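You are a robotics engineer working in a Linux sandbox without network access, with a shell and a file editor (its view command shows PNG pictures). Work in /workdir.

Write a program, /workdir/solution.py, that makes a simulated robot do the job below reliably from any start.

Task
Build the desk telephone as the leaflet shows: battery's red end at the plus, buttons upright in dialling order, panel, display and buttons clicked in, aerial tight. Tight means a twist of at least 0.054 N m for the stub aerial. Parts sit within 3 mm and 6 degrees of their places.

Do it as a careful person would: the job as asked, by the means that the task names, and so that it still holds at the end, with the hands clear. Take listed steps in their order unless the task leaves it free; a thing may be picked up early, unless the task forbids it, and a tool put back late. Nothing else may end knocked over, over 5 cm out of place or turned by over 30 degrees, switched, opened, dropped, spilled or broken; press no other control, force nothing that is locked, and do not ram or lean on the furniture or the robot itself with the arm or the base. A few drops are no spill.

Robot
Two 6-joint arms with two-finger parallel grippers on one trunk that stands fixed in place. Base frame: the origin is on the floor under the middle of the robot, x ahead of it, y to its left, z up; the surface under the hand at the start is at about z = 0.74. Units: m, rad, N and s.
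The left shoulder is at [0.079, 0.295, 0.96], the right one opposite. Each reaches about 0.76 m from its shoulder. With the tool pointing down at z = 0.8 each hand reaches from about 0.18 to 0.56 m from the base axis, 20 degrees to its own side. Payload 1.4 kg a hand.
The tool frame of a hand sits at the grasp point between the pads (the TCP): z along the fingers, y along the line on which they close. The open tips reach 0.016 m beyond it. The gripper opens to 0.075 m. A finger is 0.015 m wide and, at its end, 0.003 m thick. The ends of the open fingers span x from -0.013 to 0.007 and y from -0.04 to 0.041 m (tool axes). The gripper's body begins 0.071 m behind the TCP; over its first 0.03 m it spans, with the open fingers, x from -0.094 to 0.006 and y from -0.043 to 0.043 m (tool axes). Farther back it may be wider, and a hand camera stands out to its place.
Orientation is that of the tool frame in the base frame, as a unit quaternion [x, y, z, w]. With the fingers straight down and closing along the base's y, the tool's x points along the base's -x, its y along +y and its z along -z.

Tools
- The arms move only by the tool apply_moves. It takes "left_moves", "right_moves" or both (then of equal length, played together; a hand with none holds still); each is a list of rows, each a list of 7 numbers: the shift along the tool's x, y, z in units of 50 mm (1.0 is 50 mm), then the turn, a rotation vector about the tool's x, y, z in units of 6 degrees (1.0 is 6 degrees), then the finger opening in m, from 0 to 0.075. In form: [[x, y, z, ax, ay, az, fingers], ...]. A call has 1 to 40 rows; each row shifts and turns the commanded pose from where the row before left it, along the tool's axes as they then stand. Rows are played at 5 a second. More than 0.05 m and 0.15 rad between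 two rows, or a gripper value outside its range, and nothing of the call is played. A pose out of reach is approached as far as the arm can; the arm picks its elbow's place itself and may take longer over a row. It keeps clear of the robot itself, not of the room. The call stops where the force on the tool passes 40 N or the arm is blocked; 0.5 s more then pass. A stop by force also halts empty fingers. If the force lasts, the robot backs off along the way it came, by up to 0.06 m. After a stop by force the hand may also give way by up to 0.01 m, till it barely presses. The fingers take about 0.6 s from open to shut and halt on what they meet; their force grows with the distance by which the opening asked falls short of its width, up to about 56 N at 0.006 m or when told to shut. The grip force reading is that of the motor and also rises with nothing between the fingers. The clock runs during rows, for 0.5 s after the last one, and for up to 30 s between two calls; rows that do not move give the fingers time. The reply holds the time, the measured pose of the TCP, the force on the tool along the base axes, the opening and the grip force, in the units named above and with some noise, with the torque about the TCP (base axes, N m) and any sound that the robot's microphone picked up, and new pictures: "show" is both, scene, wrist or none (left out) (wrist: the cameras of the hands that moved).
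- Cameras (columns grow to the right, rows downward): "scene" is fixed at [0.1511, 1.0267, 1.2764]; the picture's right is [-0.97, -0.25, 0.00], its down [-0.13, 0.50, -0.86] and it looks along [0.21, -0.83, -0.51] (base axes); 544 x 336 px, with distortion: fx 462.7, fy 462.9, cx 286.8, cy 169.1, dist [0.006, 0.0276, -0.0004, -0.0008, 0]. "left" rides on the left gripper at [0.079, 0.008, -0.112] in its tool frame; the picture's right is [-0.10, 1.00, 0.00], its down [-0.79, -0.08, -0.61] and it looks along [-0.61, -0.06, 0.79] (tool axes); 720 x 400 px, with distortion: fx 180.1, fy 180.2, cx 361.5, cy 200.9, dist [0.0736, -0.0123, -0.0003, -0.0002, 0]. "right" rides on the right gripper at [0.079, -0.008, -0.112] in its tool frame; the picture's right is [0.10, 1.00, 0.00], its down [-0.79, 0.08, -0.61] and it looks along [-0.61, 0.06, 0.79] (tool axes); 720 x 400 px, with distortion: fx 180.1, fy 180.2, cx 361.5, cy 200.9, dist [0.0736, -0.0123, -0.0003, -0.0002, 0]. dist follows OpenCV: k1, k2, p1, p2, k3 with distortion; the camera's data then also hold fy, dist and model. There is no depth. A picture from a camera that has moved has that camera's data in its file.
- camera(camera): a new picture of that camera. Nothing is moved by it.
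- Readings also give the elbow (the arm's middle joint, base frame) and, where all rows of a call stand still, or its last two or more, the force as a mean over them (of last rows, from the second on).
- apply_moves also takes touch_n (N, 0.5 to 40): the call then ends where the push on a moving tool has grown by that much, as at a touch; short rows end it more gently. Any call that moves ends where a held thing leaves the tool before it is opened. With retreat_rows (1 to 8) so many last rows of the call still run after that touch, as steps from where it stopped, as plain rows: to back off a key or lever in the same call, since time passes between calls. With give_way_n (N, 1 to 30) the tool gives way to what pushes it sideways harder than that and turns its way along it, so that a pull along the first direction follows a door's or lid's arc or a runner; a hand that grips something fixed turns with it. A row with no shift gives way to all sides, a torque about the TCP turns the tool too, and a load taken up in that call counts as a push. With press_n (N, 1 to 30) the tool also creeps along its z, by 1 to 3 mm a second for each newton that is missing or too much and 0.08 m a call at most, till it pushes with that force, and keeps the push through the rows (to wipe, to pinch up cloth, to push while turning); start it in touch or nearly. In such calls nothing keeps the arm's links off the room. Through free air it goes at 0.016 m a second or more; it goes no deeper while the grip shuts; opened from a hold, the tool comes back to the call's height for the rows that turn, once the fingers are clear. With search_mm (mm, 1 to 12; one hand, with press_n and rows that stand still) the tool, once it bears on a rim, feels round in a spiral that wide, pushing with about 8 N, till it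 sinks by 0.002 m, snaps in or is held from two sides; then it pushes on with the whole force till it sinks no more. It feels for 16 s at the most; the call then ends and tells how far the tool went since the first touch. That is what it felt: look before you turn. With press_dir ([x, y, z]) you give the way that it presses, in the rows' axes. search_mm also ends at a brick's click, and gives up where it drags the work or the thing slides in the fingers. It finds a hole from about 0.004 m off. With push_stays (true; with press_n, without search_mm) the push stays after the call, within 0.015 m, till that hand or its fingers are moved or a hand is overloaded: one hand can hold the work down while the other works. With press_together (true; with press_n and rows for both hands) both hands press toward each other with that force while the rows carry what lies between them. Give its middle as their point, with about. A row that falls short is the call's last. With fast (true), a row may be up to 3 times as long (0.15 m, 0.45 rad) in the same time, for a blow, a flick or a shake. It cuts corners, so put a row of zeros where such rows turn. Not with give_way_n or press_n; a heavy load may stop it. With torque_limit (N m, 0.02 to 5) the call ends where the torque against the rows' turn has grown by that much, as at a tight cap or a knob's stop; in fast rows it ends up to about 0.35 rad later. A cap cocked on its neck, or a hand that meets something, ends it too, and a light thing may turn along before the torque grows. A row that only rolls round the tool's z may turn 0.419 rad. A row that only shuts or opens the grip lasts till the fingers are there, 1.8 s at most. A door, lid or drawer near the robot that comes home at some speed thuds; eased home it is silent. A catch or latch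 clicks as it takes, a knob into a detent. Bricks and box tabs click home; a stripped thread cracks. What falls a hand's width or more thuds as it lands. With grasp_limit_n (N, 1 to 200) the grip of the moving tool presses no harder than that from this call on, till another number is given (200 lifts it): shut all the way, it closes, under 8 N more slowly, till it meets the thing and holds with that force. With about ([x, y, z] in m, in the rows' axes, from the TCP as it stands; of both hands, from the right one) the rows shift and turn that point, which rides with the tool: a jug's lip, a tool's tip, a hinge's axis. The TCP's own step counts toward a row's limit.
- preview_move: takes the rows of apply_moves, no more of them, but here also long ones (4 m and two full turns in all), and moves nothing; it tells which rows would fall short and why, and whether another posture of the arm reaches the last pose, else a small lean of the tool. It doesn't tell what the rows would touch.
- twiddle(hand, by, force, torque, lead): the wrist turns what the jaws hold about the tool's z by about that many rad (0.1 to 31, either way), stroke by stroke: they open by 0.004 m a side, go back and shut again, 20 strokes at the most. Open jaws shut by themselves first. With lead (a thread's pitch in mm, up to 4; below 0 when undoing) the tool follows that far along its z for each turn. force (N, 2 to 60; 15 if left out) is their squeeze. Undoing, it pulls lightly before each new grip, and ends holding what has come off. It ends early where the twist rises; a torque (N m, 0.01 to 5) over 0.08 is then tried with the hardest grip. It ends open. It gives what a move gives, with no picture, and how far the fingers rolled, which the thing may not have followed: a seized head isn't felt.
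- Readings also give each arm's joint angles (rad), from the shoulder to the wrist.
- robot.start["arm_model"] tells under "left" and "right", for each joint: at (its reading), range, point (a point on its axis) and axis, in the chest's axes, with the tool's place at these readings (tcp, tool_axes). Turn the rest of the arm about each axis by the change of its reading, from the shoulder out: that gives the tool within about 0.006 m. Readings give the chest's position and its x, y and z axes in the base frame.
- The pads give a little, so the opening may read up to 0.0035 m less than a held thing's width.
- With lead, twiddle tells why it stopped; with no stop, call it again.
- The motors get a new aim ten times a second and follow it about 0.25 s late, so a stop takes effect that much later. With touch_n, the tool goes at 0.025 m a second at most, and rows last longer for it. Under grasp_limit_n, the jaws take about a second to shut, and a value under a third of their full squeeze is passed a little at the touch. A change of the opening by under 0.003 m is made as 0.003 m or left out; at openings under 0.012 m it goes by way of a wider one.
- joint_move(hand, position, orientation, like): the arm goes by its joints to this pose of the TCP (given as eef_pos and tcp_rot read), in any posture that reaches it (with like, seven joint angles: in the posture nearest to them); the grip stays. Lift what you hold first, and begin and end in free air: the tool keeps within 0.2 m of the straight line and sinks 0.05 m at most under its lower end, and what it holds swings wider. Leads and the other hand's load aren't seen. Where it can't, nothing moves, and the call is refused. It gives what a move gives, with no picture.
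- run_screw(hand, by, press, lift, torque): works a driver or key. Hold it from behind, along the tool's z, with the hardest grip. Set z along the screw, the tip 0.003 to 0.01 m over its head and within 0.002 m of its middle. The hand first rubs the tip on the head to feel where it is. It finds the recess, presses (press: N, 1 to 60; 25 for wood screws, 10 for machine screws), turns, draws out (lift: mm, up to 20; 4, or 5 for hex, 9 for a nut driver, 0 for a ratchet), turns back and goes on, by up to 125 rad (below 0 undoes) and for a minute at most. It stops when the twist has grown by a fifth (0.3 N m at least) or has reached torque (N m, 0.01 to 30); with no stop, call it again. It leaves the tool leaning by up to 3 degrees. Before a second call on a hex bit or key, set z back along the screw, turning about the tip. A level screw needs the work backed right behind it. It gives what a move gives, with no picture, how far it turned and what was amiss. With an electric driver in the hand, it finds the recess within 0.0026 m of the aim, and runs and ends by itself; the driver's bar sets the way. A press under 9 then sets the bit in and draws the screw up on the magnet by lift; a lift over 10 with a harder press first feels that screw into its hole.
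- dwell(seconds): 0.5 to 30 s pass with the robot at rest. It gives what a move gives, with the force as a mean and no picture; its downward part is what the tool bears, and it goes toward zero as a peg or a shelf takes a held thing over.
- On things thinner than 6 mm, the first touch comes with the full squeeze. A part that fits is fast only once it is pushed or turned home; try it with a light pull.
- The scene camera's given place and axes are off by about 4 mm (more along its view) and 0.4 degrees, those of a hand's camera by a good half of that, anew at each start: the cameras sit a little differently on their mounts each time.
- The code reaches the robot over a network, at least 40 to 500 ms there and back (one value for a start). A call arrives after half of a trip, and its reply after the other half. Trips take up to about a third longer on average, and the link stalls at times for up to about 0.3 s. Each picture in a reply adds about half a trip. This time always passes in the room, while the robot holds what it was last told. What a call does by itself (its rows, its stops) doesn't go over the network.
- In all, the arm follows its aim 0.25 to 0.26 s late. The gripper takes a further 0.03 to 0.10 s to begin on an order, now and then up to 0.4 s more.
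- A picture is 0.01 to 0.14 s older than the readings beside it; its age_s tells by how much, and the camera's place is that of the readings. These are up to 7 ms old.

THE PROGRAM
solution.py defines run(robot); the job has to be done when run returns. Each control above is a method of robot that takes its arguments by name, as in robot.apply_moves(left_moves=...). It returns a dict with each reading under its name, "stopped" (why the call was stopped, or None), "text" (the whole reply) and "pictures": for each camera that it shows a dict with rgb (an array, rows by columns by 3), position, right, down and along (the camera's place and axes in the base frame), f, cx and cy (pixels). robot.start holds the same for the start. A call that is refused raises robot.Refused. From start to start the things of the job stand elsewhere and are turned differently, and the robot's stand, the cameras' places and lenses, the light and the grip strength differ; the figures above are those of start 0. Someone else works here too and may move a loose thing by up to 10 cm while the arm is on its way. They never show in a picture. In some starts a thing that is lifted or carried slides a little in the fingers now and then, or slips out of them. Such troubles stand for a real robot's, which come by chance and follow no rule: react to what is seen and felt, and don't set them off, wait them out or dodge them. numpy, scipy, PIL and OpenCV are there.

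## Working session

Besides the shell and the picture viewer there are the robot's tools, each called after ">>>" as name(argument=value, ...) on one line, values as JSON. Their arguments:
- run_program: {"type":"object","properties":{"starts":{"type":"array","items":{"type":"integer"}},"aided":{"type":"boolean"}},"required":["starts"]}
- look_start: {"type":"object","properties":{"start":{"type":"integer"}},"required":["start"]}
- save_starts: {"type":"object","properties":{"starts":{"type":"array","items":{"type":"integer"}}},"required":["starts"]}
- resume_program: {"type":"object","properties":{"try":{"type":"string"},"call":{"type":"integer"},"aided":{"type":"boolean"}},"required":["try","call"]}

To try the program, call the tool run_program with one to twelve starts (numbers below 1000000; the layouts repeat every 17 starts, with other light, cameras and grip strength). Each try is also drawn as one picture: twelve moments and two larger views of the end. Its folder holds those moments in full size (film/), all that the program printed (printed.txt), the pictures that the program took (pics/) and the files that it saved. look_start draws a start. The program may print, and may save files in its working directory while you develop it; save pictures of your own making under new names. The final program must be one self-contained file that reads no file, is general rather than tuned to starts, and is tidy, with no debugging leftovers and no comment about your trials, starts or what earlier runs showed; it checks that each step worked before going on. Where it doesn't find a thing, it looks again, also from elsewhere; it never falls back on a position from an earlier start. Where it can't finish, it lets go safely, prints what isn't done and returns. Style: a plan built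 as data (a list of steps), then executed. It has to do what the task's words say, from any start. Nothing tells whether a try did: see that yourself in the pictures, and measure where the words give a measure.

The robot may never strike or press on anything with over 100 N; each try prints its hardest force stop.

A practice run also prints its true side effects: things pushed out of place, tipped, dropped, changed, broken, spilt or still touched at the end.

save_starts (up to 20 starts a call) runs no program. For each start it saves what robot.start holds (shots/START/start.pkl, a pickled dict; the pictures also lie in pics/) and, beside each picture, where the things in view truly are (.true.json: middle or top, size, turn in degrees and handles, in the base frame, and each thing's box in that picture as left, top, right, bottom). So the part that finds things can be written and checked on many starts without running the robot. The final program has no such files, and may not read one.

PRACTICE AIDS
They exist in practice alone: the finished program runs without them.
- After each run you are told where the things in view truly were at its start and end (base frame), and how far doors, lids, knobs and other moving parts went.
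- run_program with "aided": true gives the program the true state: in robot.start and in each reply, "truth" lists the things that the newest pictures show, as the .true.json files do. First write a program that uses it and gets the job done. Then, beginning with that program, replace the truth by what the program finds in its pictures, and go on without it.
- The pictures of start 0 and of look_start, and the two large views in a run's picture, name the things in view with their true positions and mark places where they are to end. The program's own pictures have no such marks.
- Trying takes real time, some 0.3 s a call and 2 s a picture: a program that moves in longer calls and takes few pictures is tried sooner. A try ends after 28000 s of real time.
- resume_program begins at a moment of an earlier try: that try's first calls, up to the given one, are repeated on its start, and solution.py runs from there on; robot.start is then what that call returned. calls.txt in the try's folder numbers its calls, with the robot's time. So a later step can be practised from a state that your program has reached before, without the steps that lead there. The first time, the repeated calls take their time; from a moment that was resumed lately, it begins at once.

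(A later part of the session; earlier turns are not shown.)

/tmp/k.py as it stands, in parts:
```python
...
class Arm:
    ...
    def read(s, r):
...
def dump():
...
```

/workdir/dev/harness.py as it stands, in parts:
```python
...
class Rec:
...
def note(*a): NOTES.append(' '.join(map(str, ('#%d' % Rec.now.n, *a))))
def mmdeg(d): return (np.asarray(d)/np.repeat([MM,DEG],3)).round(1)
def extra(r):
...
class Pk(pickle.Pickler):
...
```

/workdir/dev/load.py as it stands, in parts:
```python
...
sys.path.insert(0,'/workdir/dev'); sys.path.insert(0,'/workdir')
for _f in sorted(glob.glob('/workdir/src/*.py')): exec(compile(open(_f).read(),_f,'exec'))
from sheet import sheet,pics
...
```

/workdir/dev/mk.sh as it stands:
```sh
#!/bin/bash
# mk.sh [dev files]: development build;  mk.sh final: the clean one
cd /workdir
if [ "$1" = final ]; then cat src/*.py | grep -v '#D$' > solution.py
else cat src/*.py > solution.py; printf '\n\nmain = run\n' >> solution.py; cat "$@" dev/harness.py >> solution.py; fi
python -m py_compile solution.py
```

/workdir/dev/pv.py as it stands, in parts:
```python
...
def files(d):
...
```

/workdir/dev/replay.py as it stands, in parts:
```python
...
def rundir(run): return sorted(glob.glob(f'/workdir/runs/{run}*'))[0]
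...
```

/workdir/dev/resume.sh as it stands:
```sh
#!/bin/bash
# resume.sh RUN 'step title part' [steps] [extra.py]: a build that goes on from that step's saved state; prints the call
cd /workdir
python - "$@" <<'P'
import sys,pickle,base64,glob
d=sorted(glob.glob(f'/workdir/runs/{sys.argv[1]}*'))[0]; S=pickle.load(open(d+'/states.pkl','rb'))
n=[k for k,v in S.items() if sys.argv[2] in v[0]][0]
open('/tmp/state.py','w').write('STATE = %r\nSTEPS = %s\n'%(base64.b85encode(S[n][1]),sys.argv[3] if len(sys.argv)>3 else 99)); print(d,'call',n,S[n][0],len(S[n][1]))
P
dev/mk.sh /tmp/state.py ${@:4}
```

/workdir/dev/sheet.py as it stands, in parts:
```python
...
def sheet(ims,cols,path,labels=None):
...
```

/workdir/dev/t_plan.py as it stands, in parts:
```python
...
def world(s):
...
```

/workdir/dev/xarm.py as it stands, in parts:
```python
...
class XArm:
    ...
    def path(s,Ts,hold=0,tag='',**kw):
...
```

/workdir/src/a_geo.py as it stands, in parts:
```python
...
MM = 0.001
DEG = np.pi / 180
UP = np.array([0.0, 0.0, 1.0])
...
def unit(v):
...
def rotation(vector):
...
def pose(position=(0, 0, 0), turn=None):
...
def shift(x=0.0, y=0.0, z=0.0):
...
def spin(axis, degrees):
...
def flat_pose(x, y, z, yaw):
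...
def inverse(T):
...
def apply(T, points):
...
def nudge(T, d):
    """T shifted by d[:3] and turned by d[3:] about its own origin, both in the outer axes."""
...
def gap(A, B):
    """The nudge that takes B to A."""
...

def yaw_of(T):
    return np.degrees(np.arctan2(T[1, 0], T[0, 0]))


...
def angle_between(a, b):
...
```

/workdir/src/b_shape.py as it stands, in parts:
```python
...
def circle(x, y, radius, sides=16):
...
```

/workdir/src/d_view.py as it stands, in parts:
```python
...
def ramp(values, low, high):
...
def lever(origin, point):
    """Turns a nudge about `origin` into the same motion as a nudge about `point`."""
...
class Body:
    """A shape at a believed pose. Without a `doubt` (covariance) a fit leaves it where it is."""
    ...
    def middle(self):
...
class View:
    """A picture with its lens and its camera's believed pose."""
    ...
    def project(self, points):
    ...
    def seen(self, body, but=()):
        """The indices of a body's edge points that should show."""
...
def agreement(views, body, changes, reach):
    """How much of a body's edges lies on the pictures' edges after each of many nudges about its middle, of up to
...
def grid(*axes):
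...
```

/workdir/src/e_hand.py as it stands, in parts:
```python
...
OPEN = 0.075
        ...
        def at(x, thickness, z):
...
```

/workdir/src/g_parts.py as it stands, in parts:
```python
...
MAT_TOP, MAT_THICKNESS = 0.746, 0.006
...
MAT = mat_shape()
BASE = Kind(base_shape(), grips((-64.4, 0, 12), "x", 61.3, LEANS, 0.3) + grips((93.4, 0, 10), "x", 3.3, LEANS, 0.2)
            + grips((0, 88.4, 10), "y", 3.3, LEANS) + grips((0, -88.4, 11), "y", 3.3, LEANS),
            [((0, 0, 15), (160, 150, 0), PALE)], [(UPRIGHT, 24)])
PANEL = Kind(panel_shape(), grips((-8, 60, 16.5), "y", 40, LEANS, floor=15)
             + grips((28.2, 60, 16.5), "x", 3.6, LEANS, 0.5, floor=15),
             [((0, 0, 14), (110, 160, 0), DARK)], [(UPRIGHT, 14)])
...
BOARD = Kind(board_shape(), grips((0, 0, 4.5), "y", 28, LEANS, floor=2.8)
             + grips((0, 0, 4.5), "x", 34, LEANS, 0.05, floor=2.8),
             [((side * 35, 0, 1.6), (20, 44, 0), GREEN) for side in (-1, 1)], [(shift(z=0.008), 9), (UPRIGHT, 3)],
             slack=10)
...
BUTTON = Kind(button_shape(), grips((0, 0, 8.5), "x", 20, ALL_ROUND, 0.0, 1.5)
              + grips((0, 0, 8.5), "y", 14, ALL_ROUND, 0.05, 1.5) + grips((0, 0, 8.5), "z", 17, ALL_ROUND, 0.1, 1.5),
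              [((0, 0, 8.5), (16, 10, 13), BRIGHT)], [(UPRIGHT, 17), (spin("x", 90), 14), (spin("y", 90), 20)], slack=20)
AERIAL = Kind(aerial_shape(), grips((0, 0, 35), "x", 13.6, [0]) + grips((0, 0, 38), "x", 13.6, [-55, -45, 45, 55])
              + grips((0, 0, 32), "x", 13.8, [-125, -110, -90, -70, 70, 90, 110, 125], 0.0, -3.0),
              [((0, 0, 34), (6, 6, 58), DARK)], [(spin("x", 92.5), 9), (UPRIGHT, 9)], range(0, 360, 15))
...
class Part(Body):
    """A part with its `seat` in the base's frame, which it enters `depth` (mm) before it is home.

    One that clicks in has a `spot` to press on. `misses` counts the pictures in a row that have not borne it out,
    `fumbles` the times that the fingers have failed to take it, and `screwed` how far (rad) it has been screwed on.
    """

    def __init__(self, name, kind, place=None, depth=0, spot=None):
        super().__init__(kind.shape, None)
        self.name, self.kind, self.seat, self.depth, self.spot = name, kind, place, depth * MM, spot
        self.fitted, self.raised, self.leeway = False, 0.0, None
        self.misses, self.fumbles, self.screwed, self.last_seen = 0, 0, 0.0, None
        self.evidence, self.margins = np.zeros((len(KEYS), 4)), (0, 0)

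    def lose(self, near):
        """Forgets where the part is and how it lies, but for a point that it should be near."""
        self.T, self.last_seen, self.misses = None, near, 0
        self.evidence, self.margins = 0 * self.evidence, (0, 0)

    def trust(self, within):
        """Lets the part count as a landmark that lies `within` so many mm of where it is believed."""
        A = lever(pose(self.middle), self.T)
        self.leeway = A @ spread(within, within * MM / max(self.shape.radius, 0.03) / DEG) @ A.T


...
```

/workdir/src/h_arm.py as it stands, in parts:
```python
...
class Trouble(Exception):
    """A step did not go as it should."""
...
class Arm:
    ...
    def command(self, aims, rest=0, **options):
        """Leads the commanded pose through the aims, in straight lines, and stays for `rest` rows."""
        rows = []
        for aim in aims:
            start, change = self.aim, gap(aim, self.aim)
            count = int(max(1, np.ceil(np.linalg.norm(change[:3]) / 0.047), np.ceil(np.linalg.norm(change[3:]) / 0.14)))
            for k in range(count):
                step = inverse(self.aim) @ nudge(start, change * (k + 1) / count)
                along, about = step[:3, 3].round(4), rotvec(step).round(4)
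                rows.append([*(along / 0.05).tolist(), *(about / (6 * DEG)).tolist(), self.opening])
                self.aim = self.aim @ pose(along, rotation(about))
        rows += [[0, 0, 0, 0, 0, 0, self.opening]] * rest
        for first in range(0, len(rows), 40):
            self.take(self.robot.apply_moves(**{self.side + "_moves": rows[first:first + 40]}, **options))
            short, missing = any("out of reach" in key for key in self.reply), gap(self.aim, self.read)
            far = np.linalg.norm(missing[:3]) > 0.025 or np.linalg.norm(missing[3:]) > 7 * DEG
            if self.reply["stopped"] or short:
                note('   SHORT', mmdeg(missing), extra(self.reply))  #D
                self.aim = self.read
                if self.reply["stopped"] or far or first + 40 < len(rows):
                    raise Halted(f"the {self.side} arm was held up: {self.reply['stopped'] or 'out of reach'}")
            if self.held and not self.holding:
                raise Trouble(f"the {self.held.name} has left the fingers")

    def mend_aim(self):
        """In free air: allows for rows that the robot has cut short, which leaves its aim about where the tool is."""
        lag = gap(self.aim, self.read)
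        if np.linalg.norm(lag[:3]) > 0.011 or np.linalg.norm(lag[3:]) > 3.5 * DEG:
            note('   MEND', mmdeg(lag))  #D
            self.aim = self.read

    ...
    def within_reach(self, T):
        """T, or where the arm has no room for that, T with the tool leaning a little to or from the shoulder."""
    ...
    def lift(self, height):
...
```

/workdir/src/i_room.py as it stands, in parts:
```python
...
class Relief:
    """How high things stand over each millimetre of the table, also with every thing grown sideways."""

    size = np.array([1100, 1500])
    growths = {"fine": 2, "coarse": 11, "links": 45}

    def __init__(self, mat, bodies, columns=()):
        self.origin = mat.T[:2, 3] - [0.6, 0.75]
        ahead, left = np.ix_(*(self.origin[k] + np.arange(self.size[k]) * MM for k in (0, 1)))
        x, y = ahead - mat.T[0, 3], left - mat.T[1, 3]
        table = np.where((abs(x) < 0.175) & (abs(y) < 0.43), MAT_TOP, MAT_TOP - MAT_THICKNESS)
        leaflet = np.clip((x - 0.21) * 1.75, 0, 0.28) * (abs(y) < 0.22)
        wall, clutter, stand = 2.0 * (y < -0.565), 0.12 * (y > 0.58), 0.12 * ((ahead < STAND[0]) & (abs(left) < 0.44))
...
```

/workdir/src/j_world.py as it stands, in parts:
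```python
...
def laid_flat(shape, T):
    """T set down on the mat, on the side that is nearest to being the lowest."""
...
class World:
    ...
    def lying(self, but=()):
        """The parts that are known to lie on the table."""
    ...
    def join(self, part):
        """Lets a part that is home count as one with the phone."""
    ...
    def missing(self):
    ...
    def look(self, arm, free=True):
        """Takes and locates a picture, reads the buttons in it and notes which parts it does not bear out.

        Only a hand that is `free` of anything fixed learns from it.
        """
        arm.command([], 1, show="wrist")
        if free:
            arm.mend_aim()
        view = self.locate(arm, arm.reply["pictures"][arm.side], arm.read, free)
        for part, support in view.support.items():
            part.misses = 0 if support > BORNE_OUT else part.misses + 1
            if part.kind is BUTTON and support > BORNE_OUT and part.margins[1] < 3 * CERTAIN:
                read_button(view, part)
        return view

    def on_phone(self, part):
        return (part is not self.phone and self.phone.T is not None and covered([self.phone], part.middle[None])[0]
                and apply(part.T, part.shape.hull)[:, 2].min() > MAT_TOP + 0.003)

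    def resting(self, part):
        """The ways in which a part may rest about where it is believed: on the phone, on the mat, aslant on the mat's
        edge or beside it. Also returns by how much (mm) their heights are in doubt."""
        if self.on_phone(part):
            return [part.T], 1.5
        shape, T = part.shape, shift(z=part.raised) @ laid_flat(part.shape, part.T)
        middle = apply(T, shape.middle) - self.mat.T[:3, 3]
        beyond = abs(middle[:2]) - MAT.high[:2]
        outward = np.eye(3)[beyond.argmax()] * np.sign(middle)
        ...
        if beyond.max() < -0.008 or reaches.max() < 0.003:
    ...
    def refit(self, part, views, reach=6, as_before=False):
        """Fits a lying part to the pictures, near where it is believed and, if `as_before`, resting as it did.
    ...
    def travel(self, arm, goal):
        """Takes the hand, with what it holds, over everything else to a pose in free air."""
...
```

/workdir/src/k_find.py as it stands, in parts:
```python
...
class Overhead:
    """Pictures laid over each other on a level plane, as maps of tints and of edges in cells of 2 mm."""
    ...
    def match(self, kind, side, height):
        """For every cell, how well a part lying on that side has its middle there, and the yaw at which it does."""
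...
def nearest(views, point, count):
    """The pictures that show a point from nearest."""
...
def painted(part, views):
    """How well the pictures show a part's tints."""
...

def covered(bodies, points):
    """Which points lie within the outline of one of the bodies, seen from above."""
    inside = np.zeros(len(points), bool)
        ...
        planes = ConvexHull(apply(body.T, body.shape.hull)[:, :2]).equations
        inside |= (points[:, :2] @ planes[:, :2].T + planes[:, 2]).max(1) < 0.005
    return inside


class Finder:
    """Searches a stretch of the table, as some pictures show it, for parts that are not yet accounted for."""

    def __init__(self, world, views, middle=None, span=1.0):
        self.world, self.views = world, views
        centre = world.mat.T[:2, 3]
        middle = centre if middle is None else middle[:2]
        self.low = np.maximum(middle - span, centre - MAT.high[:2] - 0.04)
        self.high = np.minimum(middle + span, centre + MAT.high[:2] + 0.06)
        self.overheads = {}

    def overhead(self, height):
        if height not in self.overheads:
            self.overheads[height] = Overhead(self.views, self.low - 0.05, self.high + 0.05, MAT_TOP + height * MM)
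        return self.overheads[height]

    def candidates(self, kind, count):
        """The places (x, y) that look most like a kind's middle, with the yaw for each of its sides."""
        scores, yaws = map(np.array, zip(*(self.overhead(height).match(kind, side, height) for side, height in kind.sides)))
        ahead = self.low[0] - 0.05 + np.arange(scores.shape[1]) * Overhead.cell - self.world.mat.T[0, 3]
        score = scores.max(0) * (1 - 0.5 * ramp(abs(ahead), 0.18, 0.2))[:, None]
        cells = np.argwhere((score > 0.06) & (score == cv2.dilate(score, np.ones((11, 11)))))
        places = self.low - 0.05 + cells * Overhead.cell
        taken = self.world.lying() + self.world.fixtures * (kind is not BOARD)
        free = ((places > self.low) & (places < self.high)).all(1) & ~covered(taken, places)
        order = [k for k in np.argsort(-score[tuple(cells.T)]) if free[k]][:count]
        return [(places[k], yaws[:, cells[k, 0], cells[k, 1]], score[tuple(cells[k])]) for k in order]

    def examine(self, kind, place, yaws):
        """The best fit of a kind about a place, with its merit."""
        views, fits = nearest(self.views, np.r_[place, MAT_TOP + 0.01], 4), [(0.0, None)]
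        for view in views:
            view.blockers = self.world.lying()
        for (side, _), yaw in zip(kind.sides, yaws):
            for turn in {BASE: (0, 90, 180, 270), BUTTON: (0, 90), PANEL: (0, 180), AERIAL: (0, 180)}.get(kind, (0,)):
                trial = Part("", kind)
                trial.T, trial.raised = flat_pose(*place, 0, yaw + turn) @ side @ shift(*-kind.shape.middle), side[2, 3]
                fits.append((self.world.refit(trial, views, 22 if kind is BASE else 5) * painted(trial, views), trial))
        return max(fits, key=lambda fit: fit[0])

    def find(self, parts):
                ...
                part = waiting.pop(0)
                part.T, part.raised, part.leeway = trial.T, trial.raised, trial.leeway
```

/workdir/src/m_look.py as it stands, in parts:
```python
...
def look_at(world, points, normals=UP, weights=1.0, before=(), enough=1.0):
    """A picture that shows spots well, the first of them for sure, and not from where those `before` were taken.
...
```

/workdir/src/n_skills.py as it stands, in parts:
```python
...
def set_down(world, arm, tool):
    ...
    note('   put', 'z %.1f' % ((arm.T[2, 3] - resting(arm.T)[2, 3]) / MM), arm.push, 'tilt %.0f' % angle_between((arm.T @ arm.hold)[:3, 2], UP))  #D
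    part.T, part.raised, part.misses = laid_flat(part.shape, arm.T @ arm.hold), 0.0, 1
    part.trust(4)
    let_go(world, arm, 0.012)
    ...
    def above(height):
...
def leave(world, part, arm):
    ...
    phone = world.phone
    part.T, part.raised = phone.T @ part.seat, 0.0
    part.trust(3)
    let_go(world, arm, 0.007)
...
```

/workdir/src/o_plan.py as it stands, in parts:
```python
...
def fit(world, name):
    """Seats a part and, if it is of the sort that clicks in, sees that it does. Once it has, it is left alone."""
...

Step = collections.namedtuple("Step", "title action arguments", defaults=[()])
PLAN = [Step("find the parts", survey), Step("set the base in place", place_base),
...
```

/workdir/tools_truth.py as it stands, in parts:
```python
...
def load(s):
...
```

```bash
cd /workdir; dev/save.sh 2>/dev/null | tail -1; python - <<'P'
import re
def sub(f,a,b):
    s=open(f).read(); assert s.count(a)==1,(f,a,s.count(a)); open(f,'w').write(s.replace(a,b))
sub('src/j_world.py','''        arm.command([], 1, show="wrist")
        if free:
''','''        for rest in (1, 3, 3):
            before = arm.read
            arm.command([], rest, show="wrist")
            if not apart(arm.read, before, 3, 1.5):
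                break
        if free:
''')
sub('src/a_geo.py','''def yaw_of(T):''','''def apart(A, B, mm, degrees):
    """Whether two poses differ by more than so much."""
    change = gap(A, B)
    return np.linalg.norm(change[:3]) > mm * MM or np.linalg.norm(change[3:]) > degrees * DEG


def yaw_of(T):''')
sub('src/h_arm.py','''            short, missing = any("out of reach" in key for key in self.reply), gap(self.aim, self.read)
            far = np.linalg.norm(missing[:3]) > 0.025 or np.linalg.norm(missing[3:]) > 7 * DEG
            if self.reply["stopped"] or short:
                note('   SHORT', mmdeg(missing), extra(self.reply))  #D
                self.aim = self.read
''','''            if self.reply["stopped"] or any("out of reach" in key for key in self.reply):
                note('   SHORT', mmdeg(gap(self.aim, self.read)), extra(self.reply))  #D
                far, self.aim = apart(self.aim, self.read, 25, 7), self.read
''')
sub('src/h_arm.py','''        lag = gap(self.aim, self.read)
        if np.linalg.norm(lag[:3]) > 0.011 or np.linalg.norm(lag[3:]) > 3.5 * DEG:
            note('   MEND', mmdeg(lag))  #D
''','''        if apart(self.aim, self.read, 11, 3.5):
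            note('   MEND', mmdeg(gap(self.aim, self.read)))  #D
''')
sub('src/j_world.py','''    def on_phone(self, part):
        return (part is not self.phone and self.phone.T is not None and covered([self.phone], part.middle[None])[0]
                and apply(part.T, part.shape.hull)[:, 2].min() > MAT_TOP + 0.003)

''','')
sub('src/j_world.py','''rest about where it is believed: on the phone, on the mat, aslant on the mat's
        edge or beside it. Also returns by how much (mm) their heights are in doubt."""
        if self.on_phone(part):''','''rest about where it is believed: on other things, on the mat, aslant on the
        mat's edge or beside it. Also returns by how much (mm) their heights are in doubt."""
        if part.perched:''')
sub('src/g_parts.py','''self.fitted, self.raised, self.leeway = False, 0.0, None''','''self.fitted, self.perched, self.raised, self.leeway = False, False, 0.0, None''')
sub('src/g_parts.py','''    One that clicks in has a `spot` to press on. `misses` counts the pictures in a row that have not borne it out,
    `fumbles` the times that the fingers have failed to take it, and `screwed` how far (rad) it has been screwed on.''','''    One that clicks in has a `spot` to press on. A loose one is `perched` on other things, or else lies `raised` so far
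    over the mat. `misses` counts the pictures in a row that have not borne it out, `fumbles` the times that the
    fingers have failed to take it, and `screwed` how far (rad) it has been screwed on.''')
sub('src/n_skills.py','''    part.T, part.raised, part.misses = laid_flat(part.shape, arm.T @ arm.hold), 0.0, 1
''','''    part.T, part.perched, part.raised, part.misses = laid_flat(part.shape, arm.T @ arm.hold), False, 0.0, 1
''')
sub('src/n_skills.py','''    part.T, part.raised = phone.T @ part.seat, 0.0
''','''    part.T, part.perched = phone.T @ part.seat, True
''')
sub('src/i_room.py','''growths = {"fine": 2,''','''growths = {"exact": 0, "fine": 2,''')
sub('src/k_find.py','''                part.T, part.raised, part.leeway = trial.T, trial.raised, trial.leeway
''','''                part.T, part.perched, part.raised, part.leeway = trial.T, trial.perched, trial.raised, trial.leeway
''')
P
cat > dev/x_drop.py <<'P'
DROPS = {}
_insert = insert
def insert(world, arm, place):
    part = arm.held
    if DROPS.get(id(part), 0) >= 1 or part.name in globals().get('SPARED', ()):
        return _insert(world, arm, place)
    DROPS[id(part)] = 1
    rng = np.random.default_rng(world.robot.n + globals().get('SEED', 0))
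    side = rng.uniform(-0.03, 0.03, 2)
    T = shift(*side, part.depth + rng.uniform(0.02, 0.05)) @ world.phone.T @ place @ inverse(arm.hold)
    world.travel(arm, arm.within_reach(T))
    arm.held = None
    arm.opening = min(OPEN, arm.width + 0.02)
    arm.command([shift(*rng.uniform(-0.015, 0.015, 2)) @ arm.aim], 3)
    part.lose(apply(arm.T @ arm.hold, part.shape.middle))
    note('DROPPED', part.name, part.last_seen, extra(arm.reply))
    arm.lift(0.03)
    if globals().get('COLLECT'):
        spots = np.r_[[(0, 0, 0)], grid(*[(-0.09, -0.03, 0.03, 0.09)] * 2, [0])] + [*part.last_seen[:2], MAT_TOP + 0.03]
        views = []
        for _ in range(4):
            view = look_at(world, spots, before=views, enough=0.9)
            views += [view] * bool(view)
        f = io.BytesIO(); Pk(f).dump((world, part, [(world.robot.n, v.T, v.blocked, v.mat_tone, {k: x for k, x in v.source[1].items() if k != 'rgb'}, v.rgb) for v in views], [v.source[0].reply.get('truth') for v in views]))
        open('drop%03d.pkl' % world.robot.n, 'wb').write(zlib.compress(f.getvalue()))
        part.fitted, part.T = True, world.phone.T @ part.seat
        raise Skip()
    raise Trouble('dropped for a test')
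class Skip(Exception): pass
_fit = fit
def fit_(world, name):
    try: _fit(world, name)
    except Skip: pass
PLAN = [s._replace(action=fit_) if s.action is _fit else s for s in PLAN]
P
grep -n "STEP" runs/035_start126/notes.txt | head -40; grep -n "on_phone" src/*.py
```

```text
1:#0 STEP find the parts
50:#30 STEP set the base in place
71:#46 STEP fit the speaker
91:#69 STEP fit the battery
111:#92 STEP fit the board
134:#115 STEP fit the panel
168:#157 STEP fit the display
201:#198 STEP fit button call
247:#268 STEP fit button 1
265:#294 STEP fit button 2
303:#346 STEP fit button 3
364:#423 STEP fit button 4
404:#477 STEP fit button 5
423:#503 STEP fit button 6
451:#543 STEP fit button 7
490:#596 STEP fit button 8
521:#638 STEP fit button 9
549:#675 STEP fit button *
581:#718 STEP fit button 0
612:#757 STEP fit button #
629:#776 STEP stand the aerial on its stud
649:#797 STEP screw the aerial tight
723:#899 STEP lay the handset in its cradle
745:#924 STEP take the hands clear
```

```bash
cd /workdir; export OMP_NUM_THREADS=1 OPENBLAS_NUM_THREADS=1; echo "COLLECT = True" > /tmp/opt.py; dev/resume.sh 035_start126 'fit button 3' 10 dev/x_drop.py /tmp/opt.py; tail -c 300 solution.py; grep -n "^PLAN" solution.py
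```

```text
/workdir/runs/035_start126 call 346 fit button 3 159392
    finally:
        print('calls', R.n, 'cpu %.0f' % (time.process_time()-t), 'MB', resource.getrusage(0).ru_maxrss // 1024)
        pickle.dump((robot.start, R.log), open('rec.pkl', 'wb')); open('notes.txt', 'w').write('\n'.join(NOTES) + '\n')
        pickle.dump(STATES, open('states.pkl', 'wb'))
2462:PLAN = [Step("find the parts", survey), Step("set the base in place", place_base),
2530:PLAN = [s._replace(action=fit_) if s.action is _fit else s for s in PLAN]
```

>>> resume_program(try="035_start126", call=346, aided=true)

```text
start 126: the program ran to its end; ended at 1868 s after 434 calls; force stops 0; side effects: none; picture: runs/036_start126/film.png
truly, at the start (base frame, m): telephone base middle [0.465, 0.03, 0.758], turned -90.0 degrees; phone cell pack middle [0.353, 0.434, 0.752], turned 21.0 degrees; round loudspeaker middle [0.321, 0.265, 0.753], turned 138.0 degrees; main circuit board middle [0.598, -0.175, 0.759], turned -90.0 degrees; cordless handset middle [0.585, 0.386, 0.764], turned 40.0 degrees; keypad panel middle [0.465, 0.23, 0.758], turned -90.0 degrees; display unit middle [0.384, -0.387, 0.755], turned 102.0 degrees; number one button middle [0.358, -0.286, 0.754], turned -94.0 degrees; number two button middle [0.448, -0.191, 0.753], turned -43.0 degrees; number three button middle [0.361, -0.2, 0.753], turned 95.0 degrees; number four button middle [0.496, -0.261, 0.753], turned 149.0 degrees; number five button middle [0.41, -0.182, 0.754], turned -97.0 degrees; number six button middle [0.519, -0.115, 0.753], turned 15.0 degrees; call button middle [0.384, -0.135, 0.753], turned 172.0 degrees; number seven button middle [0.488, -0.219, 0.753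], turned 172.0 degrees; number eight button middle [0.306, -0.047, 0.753], turned -41.0 degrees
truly, at the end (base frame, m): telephone base middle [0.434, 0.0, 0.758], turned -135.0 degrees; cordless handset middle [0.585, 0.386, 0.764], turned 40.0 degrees; keypad panel middle [0.413, -0.021, 0.778], turned -135.0 degrees; display unit middle [0.465, -0.053, 0.789], turned -135.0 degrees; number one button middle [0.458, 0.005, 0.781], turned -135.0 degrees; number two button middle [0.436, -0.018, 0.781], turned -135.0 degrees; number three button middle [0.432, -0.039, 0.79], turned -168.0 degrees; number four button middle [0.46, 0.044, 0.778], turned -136.0 degrees; number five button middle [0.351, -0.032, 0.787], turned -120.0 degrees; number six button middle [0.394, -0.023, 0.784], turned 135.0 degrees; call button middle [0.39, -0.063, 0.781], turned -135.0 degrees; number seven button middle [0.429, 0.011, 0.788], turned -149.0 degrees; number eight button middle [0.403, 0.031, 0.787], turned -121.0 degrees; number nine button middle [0.446, 0.027, 0.788], turned -16.0 degrees; star button middle [0.43, 0.096, 0.772], turned -140.0 degrees; number zero button middle [0.38, 0.04, 0.785], turned -46.0 degrees
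Trouble on the way to fit button 3: the button 3 is not where it was.
Looking for the button 3.
Trouble on the way to fit button 4: the button 4 sits badly in the fingers.
Looking for the button 8.
resumed to the end
calls 434 cpu 143 MB 837
```

```bash
cd /workdir; ls runs/036_start126; grep DROPPED runs/036_start126/notes.txt; cat dev/pv.py; python - <<'P'
import pickle
s,log=pickle.load(open('/workdir/runs/036_start126/rec.pkl','rb'))
for n,k,r in log[::-1]:
    if r.get('truth'):
        print([t for t in r['truth'] if 'three' in str(t)]); break
P
```

```text
calls.txt
drop075.pkl
drop136.pkl
drop155.pkl
drop191.pkl
drop241.pkl
drop305.pkl
drop341.pkl
drop377.pkl
drop415.pkl
drop434.pkl
film
film.png
notes.txt
pics
printed.txt
rec.pkl
solution.py
states.pkl
#66 DROPPED button 3 [ 0.43 -0.04  0.81] 
#126 DROPPED button 4 [0.46 0.04 0.84] 
#146 DROPPED button 5 [ 0.42 -0.04  0.81] 
#182 DROPPED button 6 [ 0.38 -0.03  0.82] 
#232 DROPPED button 7 [0.4  0.03 0.84] 
#296 DROPPED button 8 [0.4  0.01 0.82] 
#332 DROPPED button 9 [0.4  0.03 0.83] 
#367 DROPPED button * [0.4  0.08 0.82] 
#406 DROPPED button 0 [0.37 0.02 0.82] 
#425 DROPPED button # [0.36 0.01 0.84] 
"pv.py run cols zoom x0,y0,w,h n n n ... : crops of a run's pictures by call number (turned upright); dN = overlay"
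import sys,glob,cv2,numpy as np,pickle
sys.path.insert(0,'/workdir/dev'); from sheet import sheet
def files(d):
    fs=[f for f in sorted(glob.glob(f'{d}/pics/*.png'),key=lambda f:int(f.split('/')[-1].split('_')[0])) if not f.split('/')[-1].startswith('000_')]
    ns=[k for k,c in enumerate(pickle.load(open(d+'/rec.pkl','rb'))[1],1) for _ in c[2]['pictures']]
    return dict(zip(ns,fs))
if __name__=='__main__':
    run,cols,z=sys.argv[1],int(sys.argv[2]),float(sys.argv[3]); x,y,w,h=map(int,sys.argv[4].split(',')); ims=[]
    d=glob.glob(f'/workdir/runs/{run}*')[0]; F=files(d)
    for n in sys.argv[5:]:
        if n[0]=='d':
            im=cv2.imread(glob.glob(f'{d}/dbg_{int(n[1:]):04d}.jpg')[0])[...,::-1]; im=cv2.resize(im[2*y:2*(y+h),2*x:2*(x+w)],None,fx=z/2,fy=z/2,interpolation=cv2.INTER_AREA if z<2 else cv2.INTER_CUBIC)
        else:
            im=cv2.imread(F[int(n)])[...,::-1]
            if 'scene' not in F[int(n)]: im=im[::-1,::-1]
            im=cv2.resize(im[y:y+h,x:x+w],None,fx=z,fy=z,interpolation=cv2.INTER_CUBIC)
        ims.append((255*(im/255.)**.75).astype(np.uint8))
    sheet(ims,cols,'/tmp/a.png',sys.argv[5:])
[{'name': 'number three button', 'centre': [0.432, -0.039, 0.79], 'size': [0.02, 0.014, 0.017], 'yaw': -168.0, 'tilt': 40, 'foot_top_z': [0.779, 0.801]}]
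```

```bash
cd /workdir/dev; python pv.py 036 2 1.3 100,20,520,330 69 72 428 431
```

```text
Traceback (most recent call last):
  File "/workdir/dev/pv.py", line 15, in <module>
    im=cv2.imread(F[int(n)])[...,::-1]
                  ~^^^^^^^^
KeyError: 72
```

View /tmp/a.png

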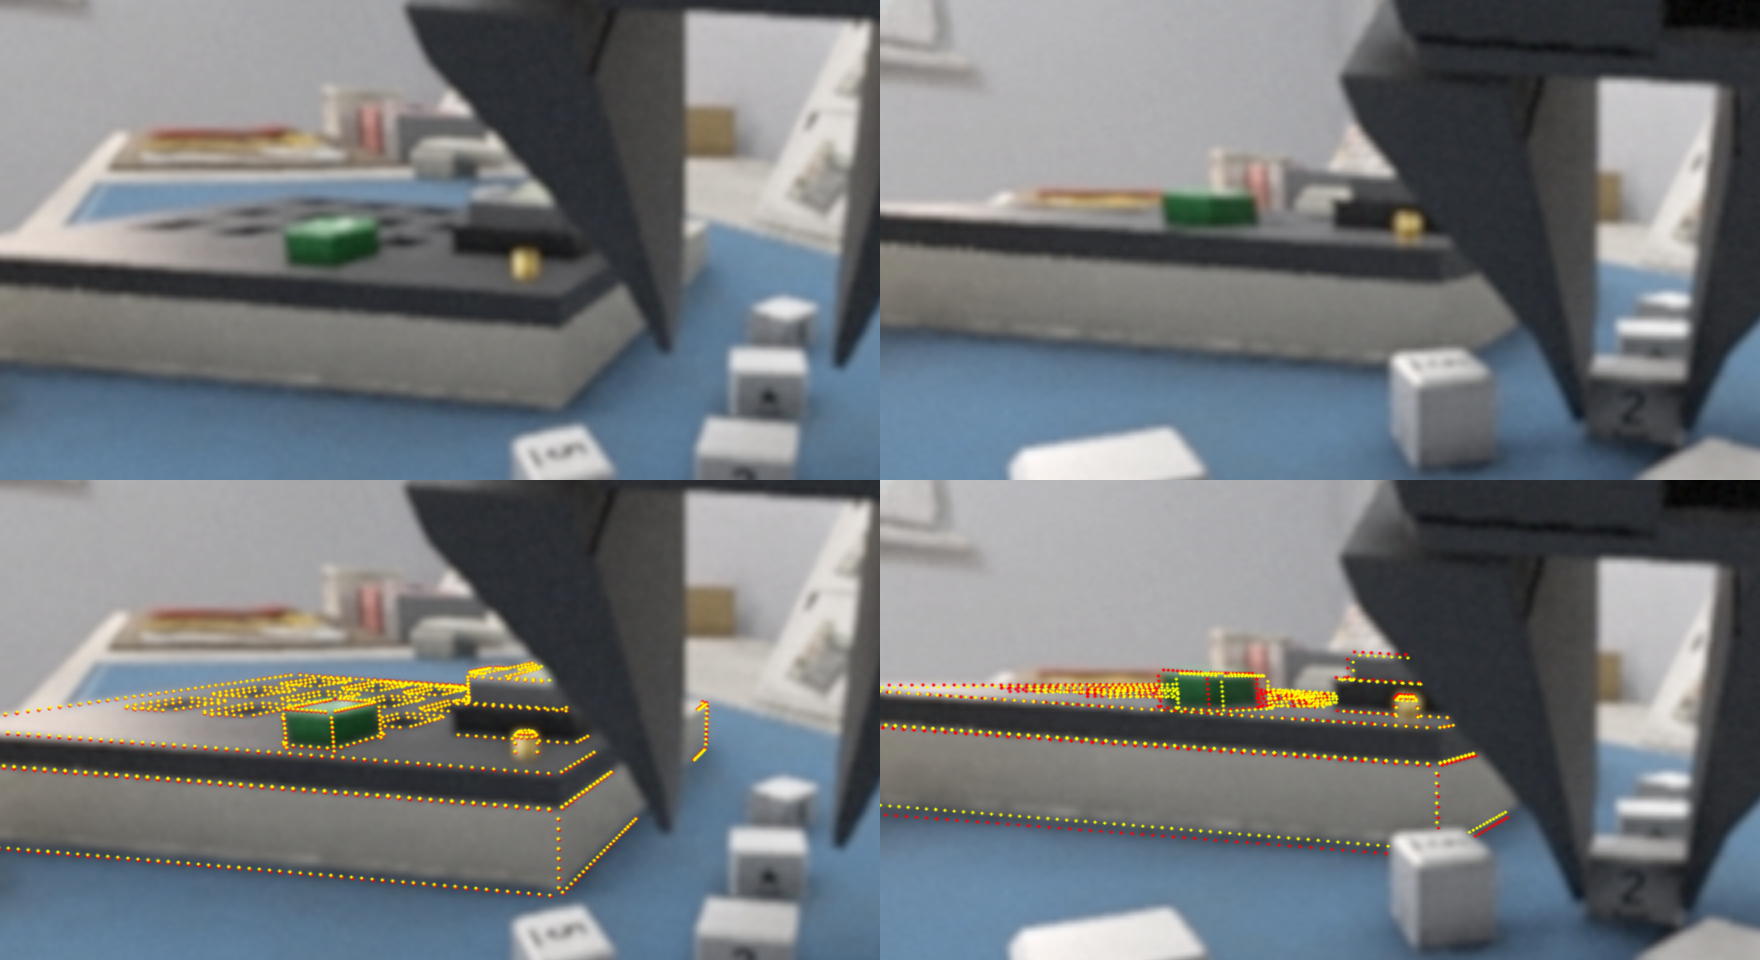

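```bash
cd /workdir/dev; python -c "
from pv import files
F=files('/workdir/runs/036_start126'); print(list(F)[-8:], [k for k in F if 66<k<77])"; python pv.py 036 2 1.1 100,20,520,330 69 73 428 432
```

```text
[413, 415, 417, 422, 428, 430, 432, 434] [69, 71, 73, 75]
```

View /tmp/a.png

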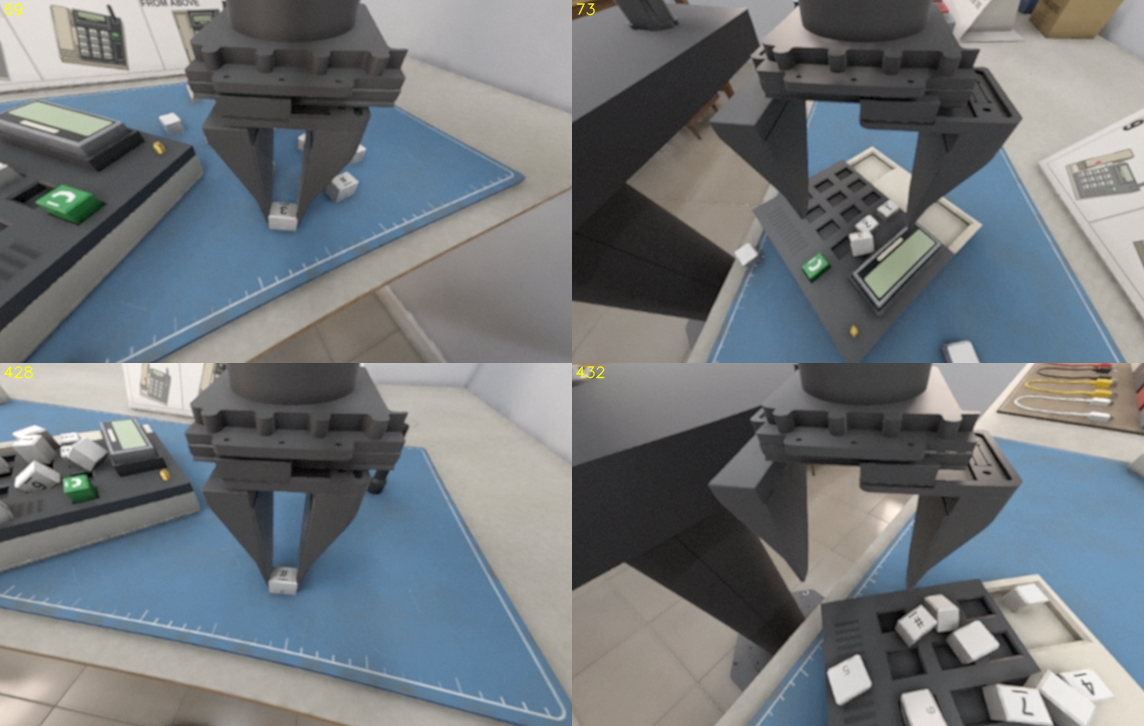

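```bash
cd /workdir; ls runs/036_start126/pics | head -5; ls runs/036_start126/pics | wc -l; head -3 runs/036_start126/calls.txt; python - <<'P'
import pickle
s,log=pickle.load(open('/workdir/runs/036_start126/rec.pkl','rb'))
print(sum(len(c[2]['pictures']) for c in log), list(s['pictures']))
for n,k,r in log[::-1]:
    if r.get('truth'):
        for t in r['truth']: print(t['name'],t['centre'],t.get('yaw'),t.get('tilt'))
        break
P
python - <<'P'
def sub(f,a,b):
    s=open(f).read(); assert s.count(a)==1,(f,a,s.count(a)); open(f,'w').write(s.replace(a,b))
f='/workdir/src/k_find.py'
s=open(f).read()
i=s.index('class Finder:')
s=s[:i]+'''class Finder:
    """Searches a stretch of the table, as some pictures show it, for parts that are not yet accounted for."""

    floors, convincing = (0,), 0.25

    def __init__(self, world, views, middle=None, span=1.0):
        self.world, self.views = world, views
        centre = world.mat.T[:2, 3]
        middle = centre if middle is None else middle[:2]
        self.low = np.maximum(middle - span, centre - MAT.high[:2] - 0.04)
        self.high = np.minimum(middle + span, centre + MAT.high[:2] + 0.06)
        self.overheads = {}

    def overhead(self, height):
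        if height not in self.overheads:
            self.overheads[height] = Overhead(self.views, self.low - 0.05, self.high + 0.05, MAT_TOP + height * MM)
        return self.overheads[height]

    def possible(self, kind, places):
        """At which places (x, y) the middle of a missing part may be."""
        return ~covered(self.world.lying() + self.world.fixtures * (kind is not BOARD), places)

    def candidates(self, kind, count):
        """The places that look most like a kind's middle, with the yaw for each of its sides and that likeness."""
        matches = np.array([[self.overhead(floor + height).match(kind, side, height) for side, height in kind.sides]
                            for floor in self.floors])
        scores, yaws = matches[:, :, 0], np.take_along_axis(matches[:, :, 1], matches[:, :, 0].argmax(0)[None], 0)[0]
        ahead = self.low[0] - 0.05 + np.arange(scores.shape[2]) * Overhead.cell - self.world.mat.T[0, 3]
        score = scores.max((0, 1)) * (1 - 0.5 * ramp(abs(ahead), 0.18, 0.2))[:, None]
        cells = np.argwhere((score > 0.06) & (score == cv2.dilate(score, np.ones((11, 11)))))
        places = self.low - 0.05 + cells * Overhead.cell
        free = ((places > self.low) & (places < self.high)).all(1) & self.possible(kind, places)
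        order = [k for k in np.argsort(-score[tuple(cells.T)]) if free[k]][:count]
        return [(places[k], yaws[:, cells[k, 0], cells[k, 1]], score[tuple(cells[k])]) for k in order]

    def trials(self, kind, place, yaws, views):
        """Parts of a kind, posed in the ways in which one may lie at a place."""
        turns = {BASE: (0, 90, 180, 270), BUTTON: (0, 90), PANEL: (0, 180), AERIAL: (0, 180)}.get(kind, (0,))
        for ((side, _), yaw), turn in itertools.product(zip(kind.sides, yaws), turns):
            trial = Part("", kind)
            trial.T, trial.raised = flat_pose(*place, 0, yaw + turn) @ side @ shift(*-kind.shape.middle), side[2, 3]
            yield trial

    def examine(self, kind, place, yaws):
        """The best fit of a kind about a place, with its merit."""
        views = nearest(self.views, np.r_[place, MAT_TOP + 0.01 + self.floors[-1] * MM], 4)
        for view in views:
            view.blockers = self.world.lying()
        fits = [(self.world.refit(trial, views, 22 if kind is BASE else 5) * painted(trial, views), trial)
                for trial in self.trials(kind, place, yaws, views)]
        return max(fits, key=lambda fit: fit[0])

    def find(self, parts):
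        """Gives the parts, which are all of one kind, the best places that are convincing."""
        kind = parts[0].kind
        candidates = self.candidates(kind, len(parts) + 3 + len(parts) // 2)
        fits = [self.examine(kind, place, yaws) for place, yaws, _ in candidates]
        note(parts[0].name, ' '.join('%.2f/%.2f' % (c[2], f[0]) for c, f in zip(candidates, fits)))  #D
        waiting = list(parts)
        fits = [(merit * likeness ** 0.3, trial) for (merit, trial), (*_, likeness) in zip(fits, candidates)]
        for merit, trial in sorted(fits, key=lambda fit: -fit[0]):
            if waiting and merit > self.convincing and self.possible(kind, trial.middle[None, :2])[0]:
                part = waiting.pop(0)
                part.T, part.perched, part.raised, part.leeway = trial.T, trial.perched, trial.raised, trial.leeway


class HeapFinder(Finder):
    """Searches for parts that have fallen on the phone or on other parts."""

    floors, convincing = (8, 20, 30, 38), 0.25

    @functools.cached_property
    def relief(self):
        return Relief(self.world.mat, self.world.lying())

    def possible(self, kind, places):
        alike = [self.world.phone.T @ part.seat if part.fitted else part.T
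                 for part in self.world.parts.values() if part.kind is kind and part.T is not None]
        distances = [np.linalg.norm(places - apply(T, kind.shape.middle)[:2], axis=1) for T in alike]
        return covered(self.world.lying(), places, kind.shape.radius) & (np.min([*distances, places[:, 0] + 1], 0) > 0.008)

    def perch(self, shape, T):
        """A pose that is laid down, and tipped till the shape rests on what is below it."""
        T = laid_flat(shape, T)
        foot = np.r_[apply(T, shape.middle)[:2], MAT_TOP]
        bulk = apply(T, grid(*(np.linspace(a + 2 * MM, b - 2 * MM, 3 + int((b - a) / 0.007))
                               for a, b in zip(shape.low, shape.high))))
        sole = bulk[bulk[:, 2] < MAT_TOP + 0.004]
        slopes = grid(*[np.linspace(-1, 1, 17) * min(0.8, 0.04 / shape.radius)] * 2, [0])
        rises = (self.relief.maps["exact"][self.relief.cells(sole)] - MAT_TOP - slopes @ (sole - foot).T).max(1)
        best = np.argmin(rises + MM * np.linalg.norm(slopes, axis=1))
        tip = unit(np.cross(slopes[best], UP)) * np.arctan(np.linalg.norm(slopes[best]))
        return pose(foot + rises[best] * UP, rotation(tip)) @ shift(*-foot) @ T

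    def trials(self, kind, place, yaws, views):
        bodies = [Body(kind.shape, self.perch(kind.shape, shift(*offset) @ spin("z", 0) @ trial.T))
                  for trial in super().trials(kind, place, yaws, views) for offset in grid(*[(-0.005, 0, 0.005)] * 2)]
        changes = grid(*[np.arange(-6, 7, 1.5) * MM] * 2, np.arange(-4, 5, 2) * MM, [0], [0], np.array([-3, 0, 3]) * MM / kind.shape.radius)
        fits = []
        for body in bodies:
            scores, amount = agreement(views, body, changes, 8)
            fits.append((scores.max() / (amount + 10), nudge(body.T, lever(pose(body.middle), body.T) @ changes[scores.argmax()])))
        for _, T in sorted(fits, key=lambda fit: -fit[0])[:6]:
            trial = Part("", kind)
            trial.T, trial.perched = T, True
            yield trial
'''
s=s.replace('''def covered(bodies, points):
    """Which points lie within the outline of one of the bodies, seen from above."""''','''def covered(bodies, points, margin=0.005):
    """Which points lie within the outline of one of the bodies, seen from above, or within a margin round it."""''').replace('.max(1) < 0.005\n    return inside','.max(1) < margin\n    return inside')
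open(f,'w').write(s)
P
cat > dev/t_heap.py <<'P'
"t_heap.py RUN [n…]: the heap finder on collected drops"
import sys,time,zlib; sys.path.insert(0,'/workdir/dev')
from replay import *
from sheet import sheet
src=''.join(open(f).read() for f in sorted(glob.glob('/workdir/src/*.py')))+'\nmain=run\n'+open('/workdir/dev/harness.py').read()
m=types.ModuleType('sol'); sys.modules['sol']=m; exec(compile(src,'sol','exec'),m.__dict__)
class R: n=0
m.Rec.now=R; m.note=lambda *a: print('   ',*a)
class U(m.Unpk):
    def find_class(s,mod,name): return getattr(m,name) if hasattr(m,name) and mod.split('.')[0] not in ('numpy','scipy','collections') else super().find_class(mod,name)
def load(f):
    W,part,vs,truths=U(io.BytesIO(zlib.decompress(open(f,'rb').read()))).load(); views=[]
    for n,T,blocked,tone,pic,rgb in vs:
        v=m.View({**pic,'rgb':rgb}); v.T,v.blocked,v.mat_tone=T,blocked,tone; views.append(v)
    truth={t['name']:t for tr in truths for t in tr or ()}
    return W,part,views,truth
def overlay(view,bodies,at,z=4,r=45):
    im=cv2.resize((255*(view.rgb/255.)**.75).astype(np.uint8),None,fx=z,fy=z,interpolation=cv2.INTER_CUBIC)
    for b in bodies:
        for p in view.project(m.apply(b.T,b.shape.points[view.seen(b)])): cv2.circle(im,tuple(((p+.5)*z).astype(int)),1,(255,0,0),-1)
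    u,v=((view.project(at[None])[0])*z).astype(int); im=np.pad(im,((r*z,)*2,(r*z,)*2,(0,0)))
    u,v=np.clip(u,0,720*z),np.clip(v,0,400*z)
    return im[v:v+2*r*z,u:u+2*r*z][::-1,::-1].copy()
if __name__=='__main__':
    d=rundir(sys.argv[1]); ims=[]
    for k,f in enumerate(sorted(glob.glob(d+'/drop*.pkl'))):
        if sys.argv[2:] and str(k) not in sys.argv[2:]: continue
        W,part,views,truth=load(f); t0=time.time()
        for p in W.parts.values():
            if p.fitted and p.kind is m.BUTTON and p.last_seen is not None and p.name not in ('button 1','button 2','button call'): p.fitted,p.T=False,None
        parts=[p for p in W.missing() if p.kind is part.kind]
        print(k,part.name,len(parts),len(views)); m.HeapFinder(W,views,part.last_seen,0.13).find(parts)
        off=W.phone.middle-np.array([t for n,t in truth.items() if 'telephone base' in n][0]['centre']) if any('telephone base' in n for n in truth) else np.zeros(3)
        off[2]=0
        for p in parts:
            if p.T is None: print('      none'); continue
            n,t=min(truth.items(),key=lambda nt:np.linalg.norm(nt[1]['centre']+off-p.middle))
            print('     ',n,((p.middle-off-t['centre'])*1000).round(0),'tilt',t.get('tilt'),'%.0f'%m.angle_between(p.T[:3,2],m.UP))
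        print('      %.0f s'%(time.time()-t0))
        big=part.shape.radius>0.03
        ims+=[overlay(v,[p for p in parts if p.T is not None],np.r_[part.last_seen[:2],0.785],2 if big else 3,120 if big else 80) for v in views[:2]]
    sheet(ims,4,'/tmp/a.png')
P
cd dev; export OMP_NUM_THREADS=1 OPENBLAS_NUM_THREADS=1; python t_heap.py 036 0 2 4 9
```

```text
392_right.json
392_right.png
394_right.json
394_right.png
396_right.json
282
1 2.7 s apply_moves
2 5.1 s apply_moves
3 6.0 s apply_moves
140 ['right']
telephone base [0.434, 0.0, 0.758] -135.0 0
phone cell pack [0.403, 0.028, 0.757] -135.0 0
round loudspeaker [0.363, -0.011, 0.758] 1.0 0
main circuit board [0.444, -0.052, 0.76] -135.0 0
cordless handset [0.585, 0.386, 0.764] 40.0 0
keypad panel [0.413, -0.021, 0.778] -135.0 0
display unit [0.465, -0.053, 0.789] -135.0 0
number one button [0.458, 0.005, 0.781] -135.0 0
number two button [0.436, -0.018, 0.781] -135.0 0
number three button [0.432, -0.039, 0.79] -168.0 40
number four button [0.46, 0.044, 0.778] -136.0 0
number five button [0.351, -0.032, 0.787] -120.0 90
number six button [0.394, -0.023, 0.784] 135.0 90
call button [0.39, -0.063, 0.781] -135.0 0
number seven button [0.429, 0.011, 0.788] -149.0 0
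number eight button [0.403, 0.031, 0.787] -121.0 90
0 button 3 1 4
    button 3 0.77/0.58 0.53/0.70 0.50/0.53 0.48/0.45
      number three button [1. 0. 0.] tilt 39 145
      5 s
2 button 5 3 4
    button 3 0.68/0.67 0.56/0.29 0.54/0.30 0.42/0.52 0.41/0.49 0.39/0.07 0.38/0.28
      number five button [1. 0. 1.] tilt 90 90
      number three button [ 0.  1. -0.] tilt 40 130
      number four button [0. 0. 0.] tilt 0 1
      9 s
4 button 7 5 4
    button 3 0.61/0.69 0.56/0.67 0.55/0.28 0.49/0.59 0.47/0.49 0.37/0.42 0.34/0.02 0.32/0.27 0.31/0.18 0.29/0.36
      number six button [1. 0. 1.] tilt 90 92
      number seven button [1. 0. 1.] tilt 0 1
      number four button [1. 0. 0.] tilt 0 1
      number three button [1. 1. 1.] tilt 41 58
      display unit [-4.  3. 12.] tilt 0 94
      9 s
9 button # 10 4
    button 3 0.68/0.62 0.66/0.67 0.65/0.60 0.61/0.46 0.60/0.57 0.53/0.33 0.53/0.62 0.53/0.51 0.47/0.70 0.46/0.24 0.41/0.55 0.40/0.45 0.34/0.26 0.28/0.16 0.27/0.27 0.25/0.35 0.22/0.25 0.19/0.31
      number five button [1. 1. 0.] tilt 90 90
      number three button [ 1.  0. -0.] tilt 40 38
      number seven button [ 0. -0.  0.] tilt 0 2
      number eight button [-33. -12.   2.] tilt 90 2
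      number six button [ 1. -0. -1.] tilt 90 90
      number eight button [ 1. -0. -1.] tilt 90 89
      number four button [-13. -17.   9.] tilt 0 6
      number eight button [-22.   8.  -2.] tilt 90 35
      number four button [-29.  52.  -6.] tilt 0 88
      number four button [ 0.  1. -0.] tilt 0 1
      21 s
```

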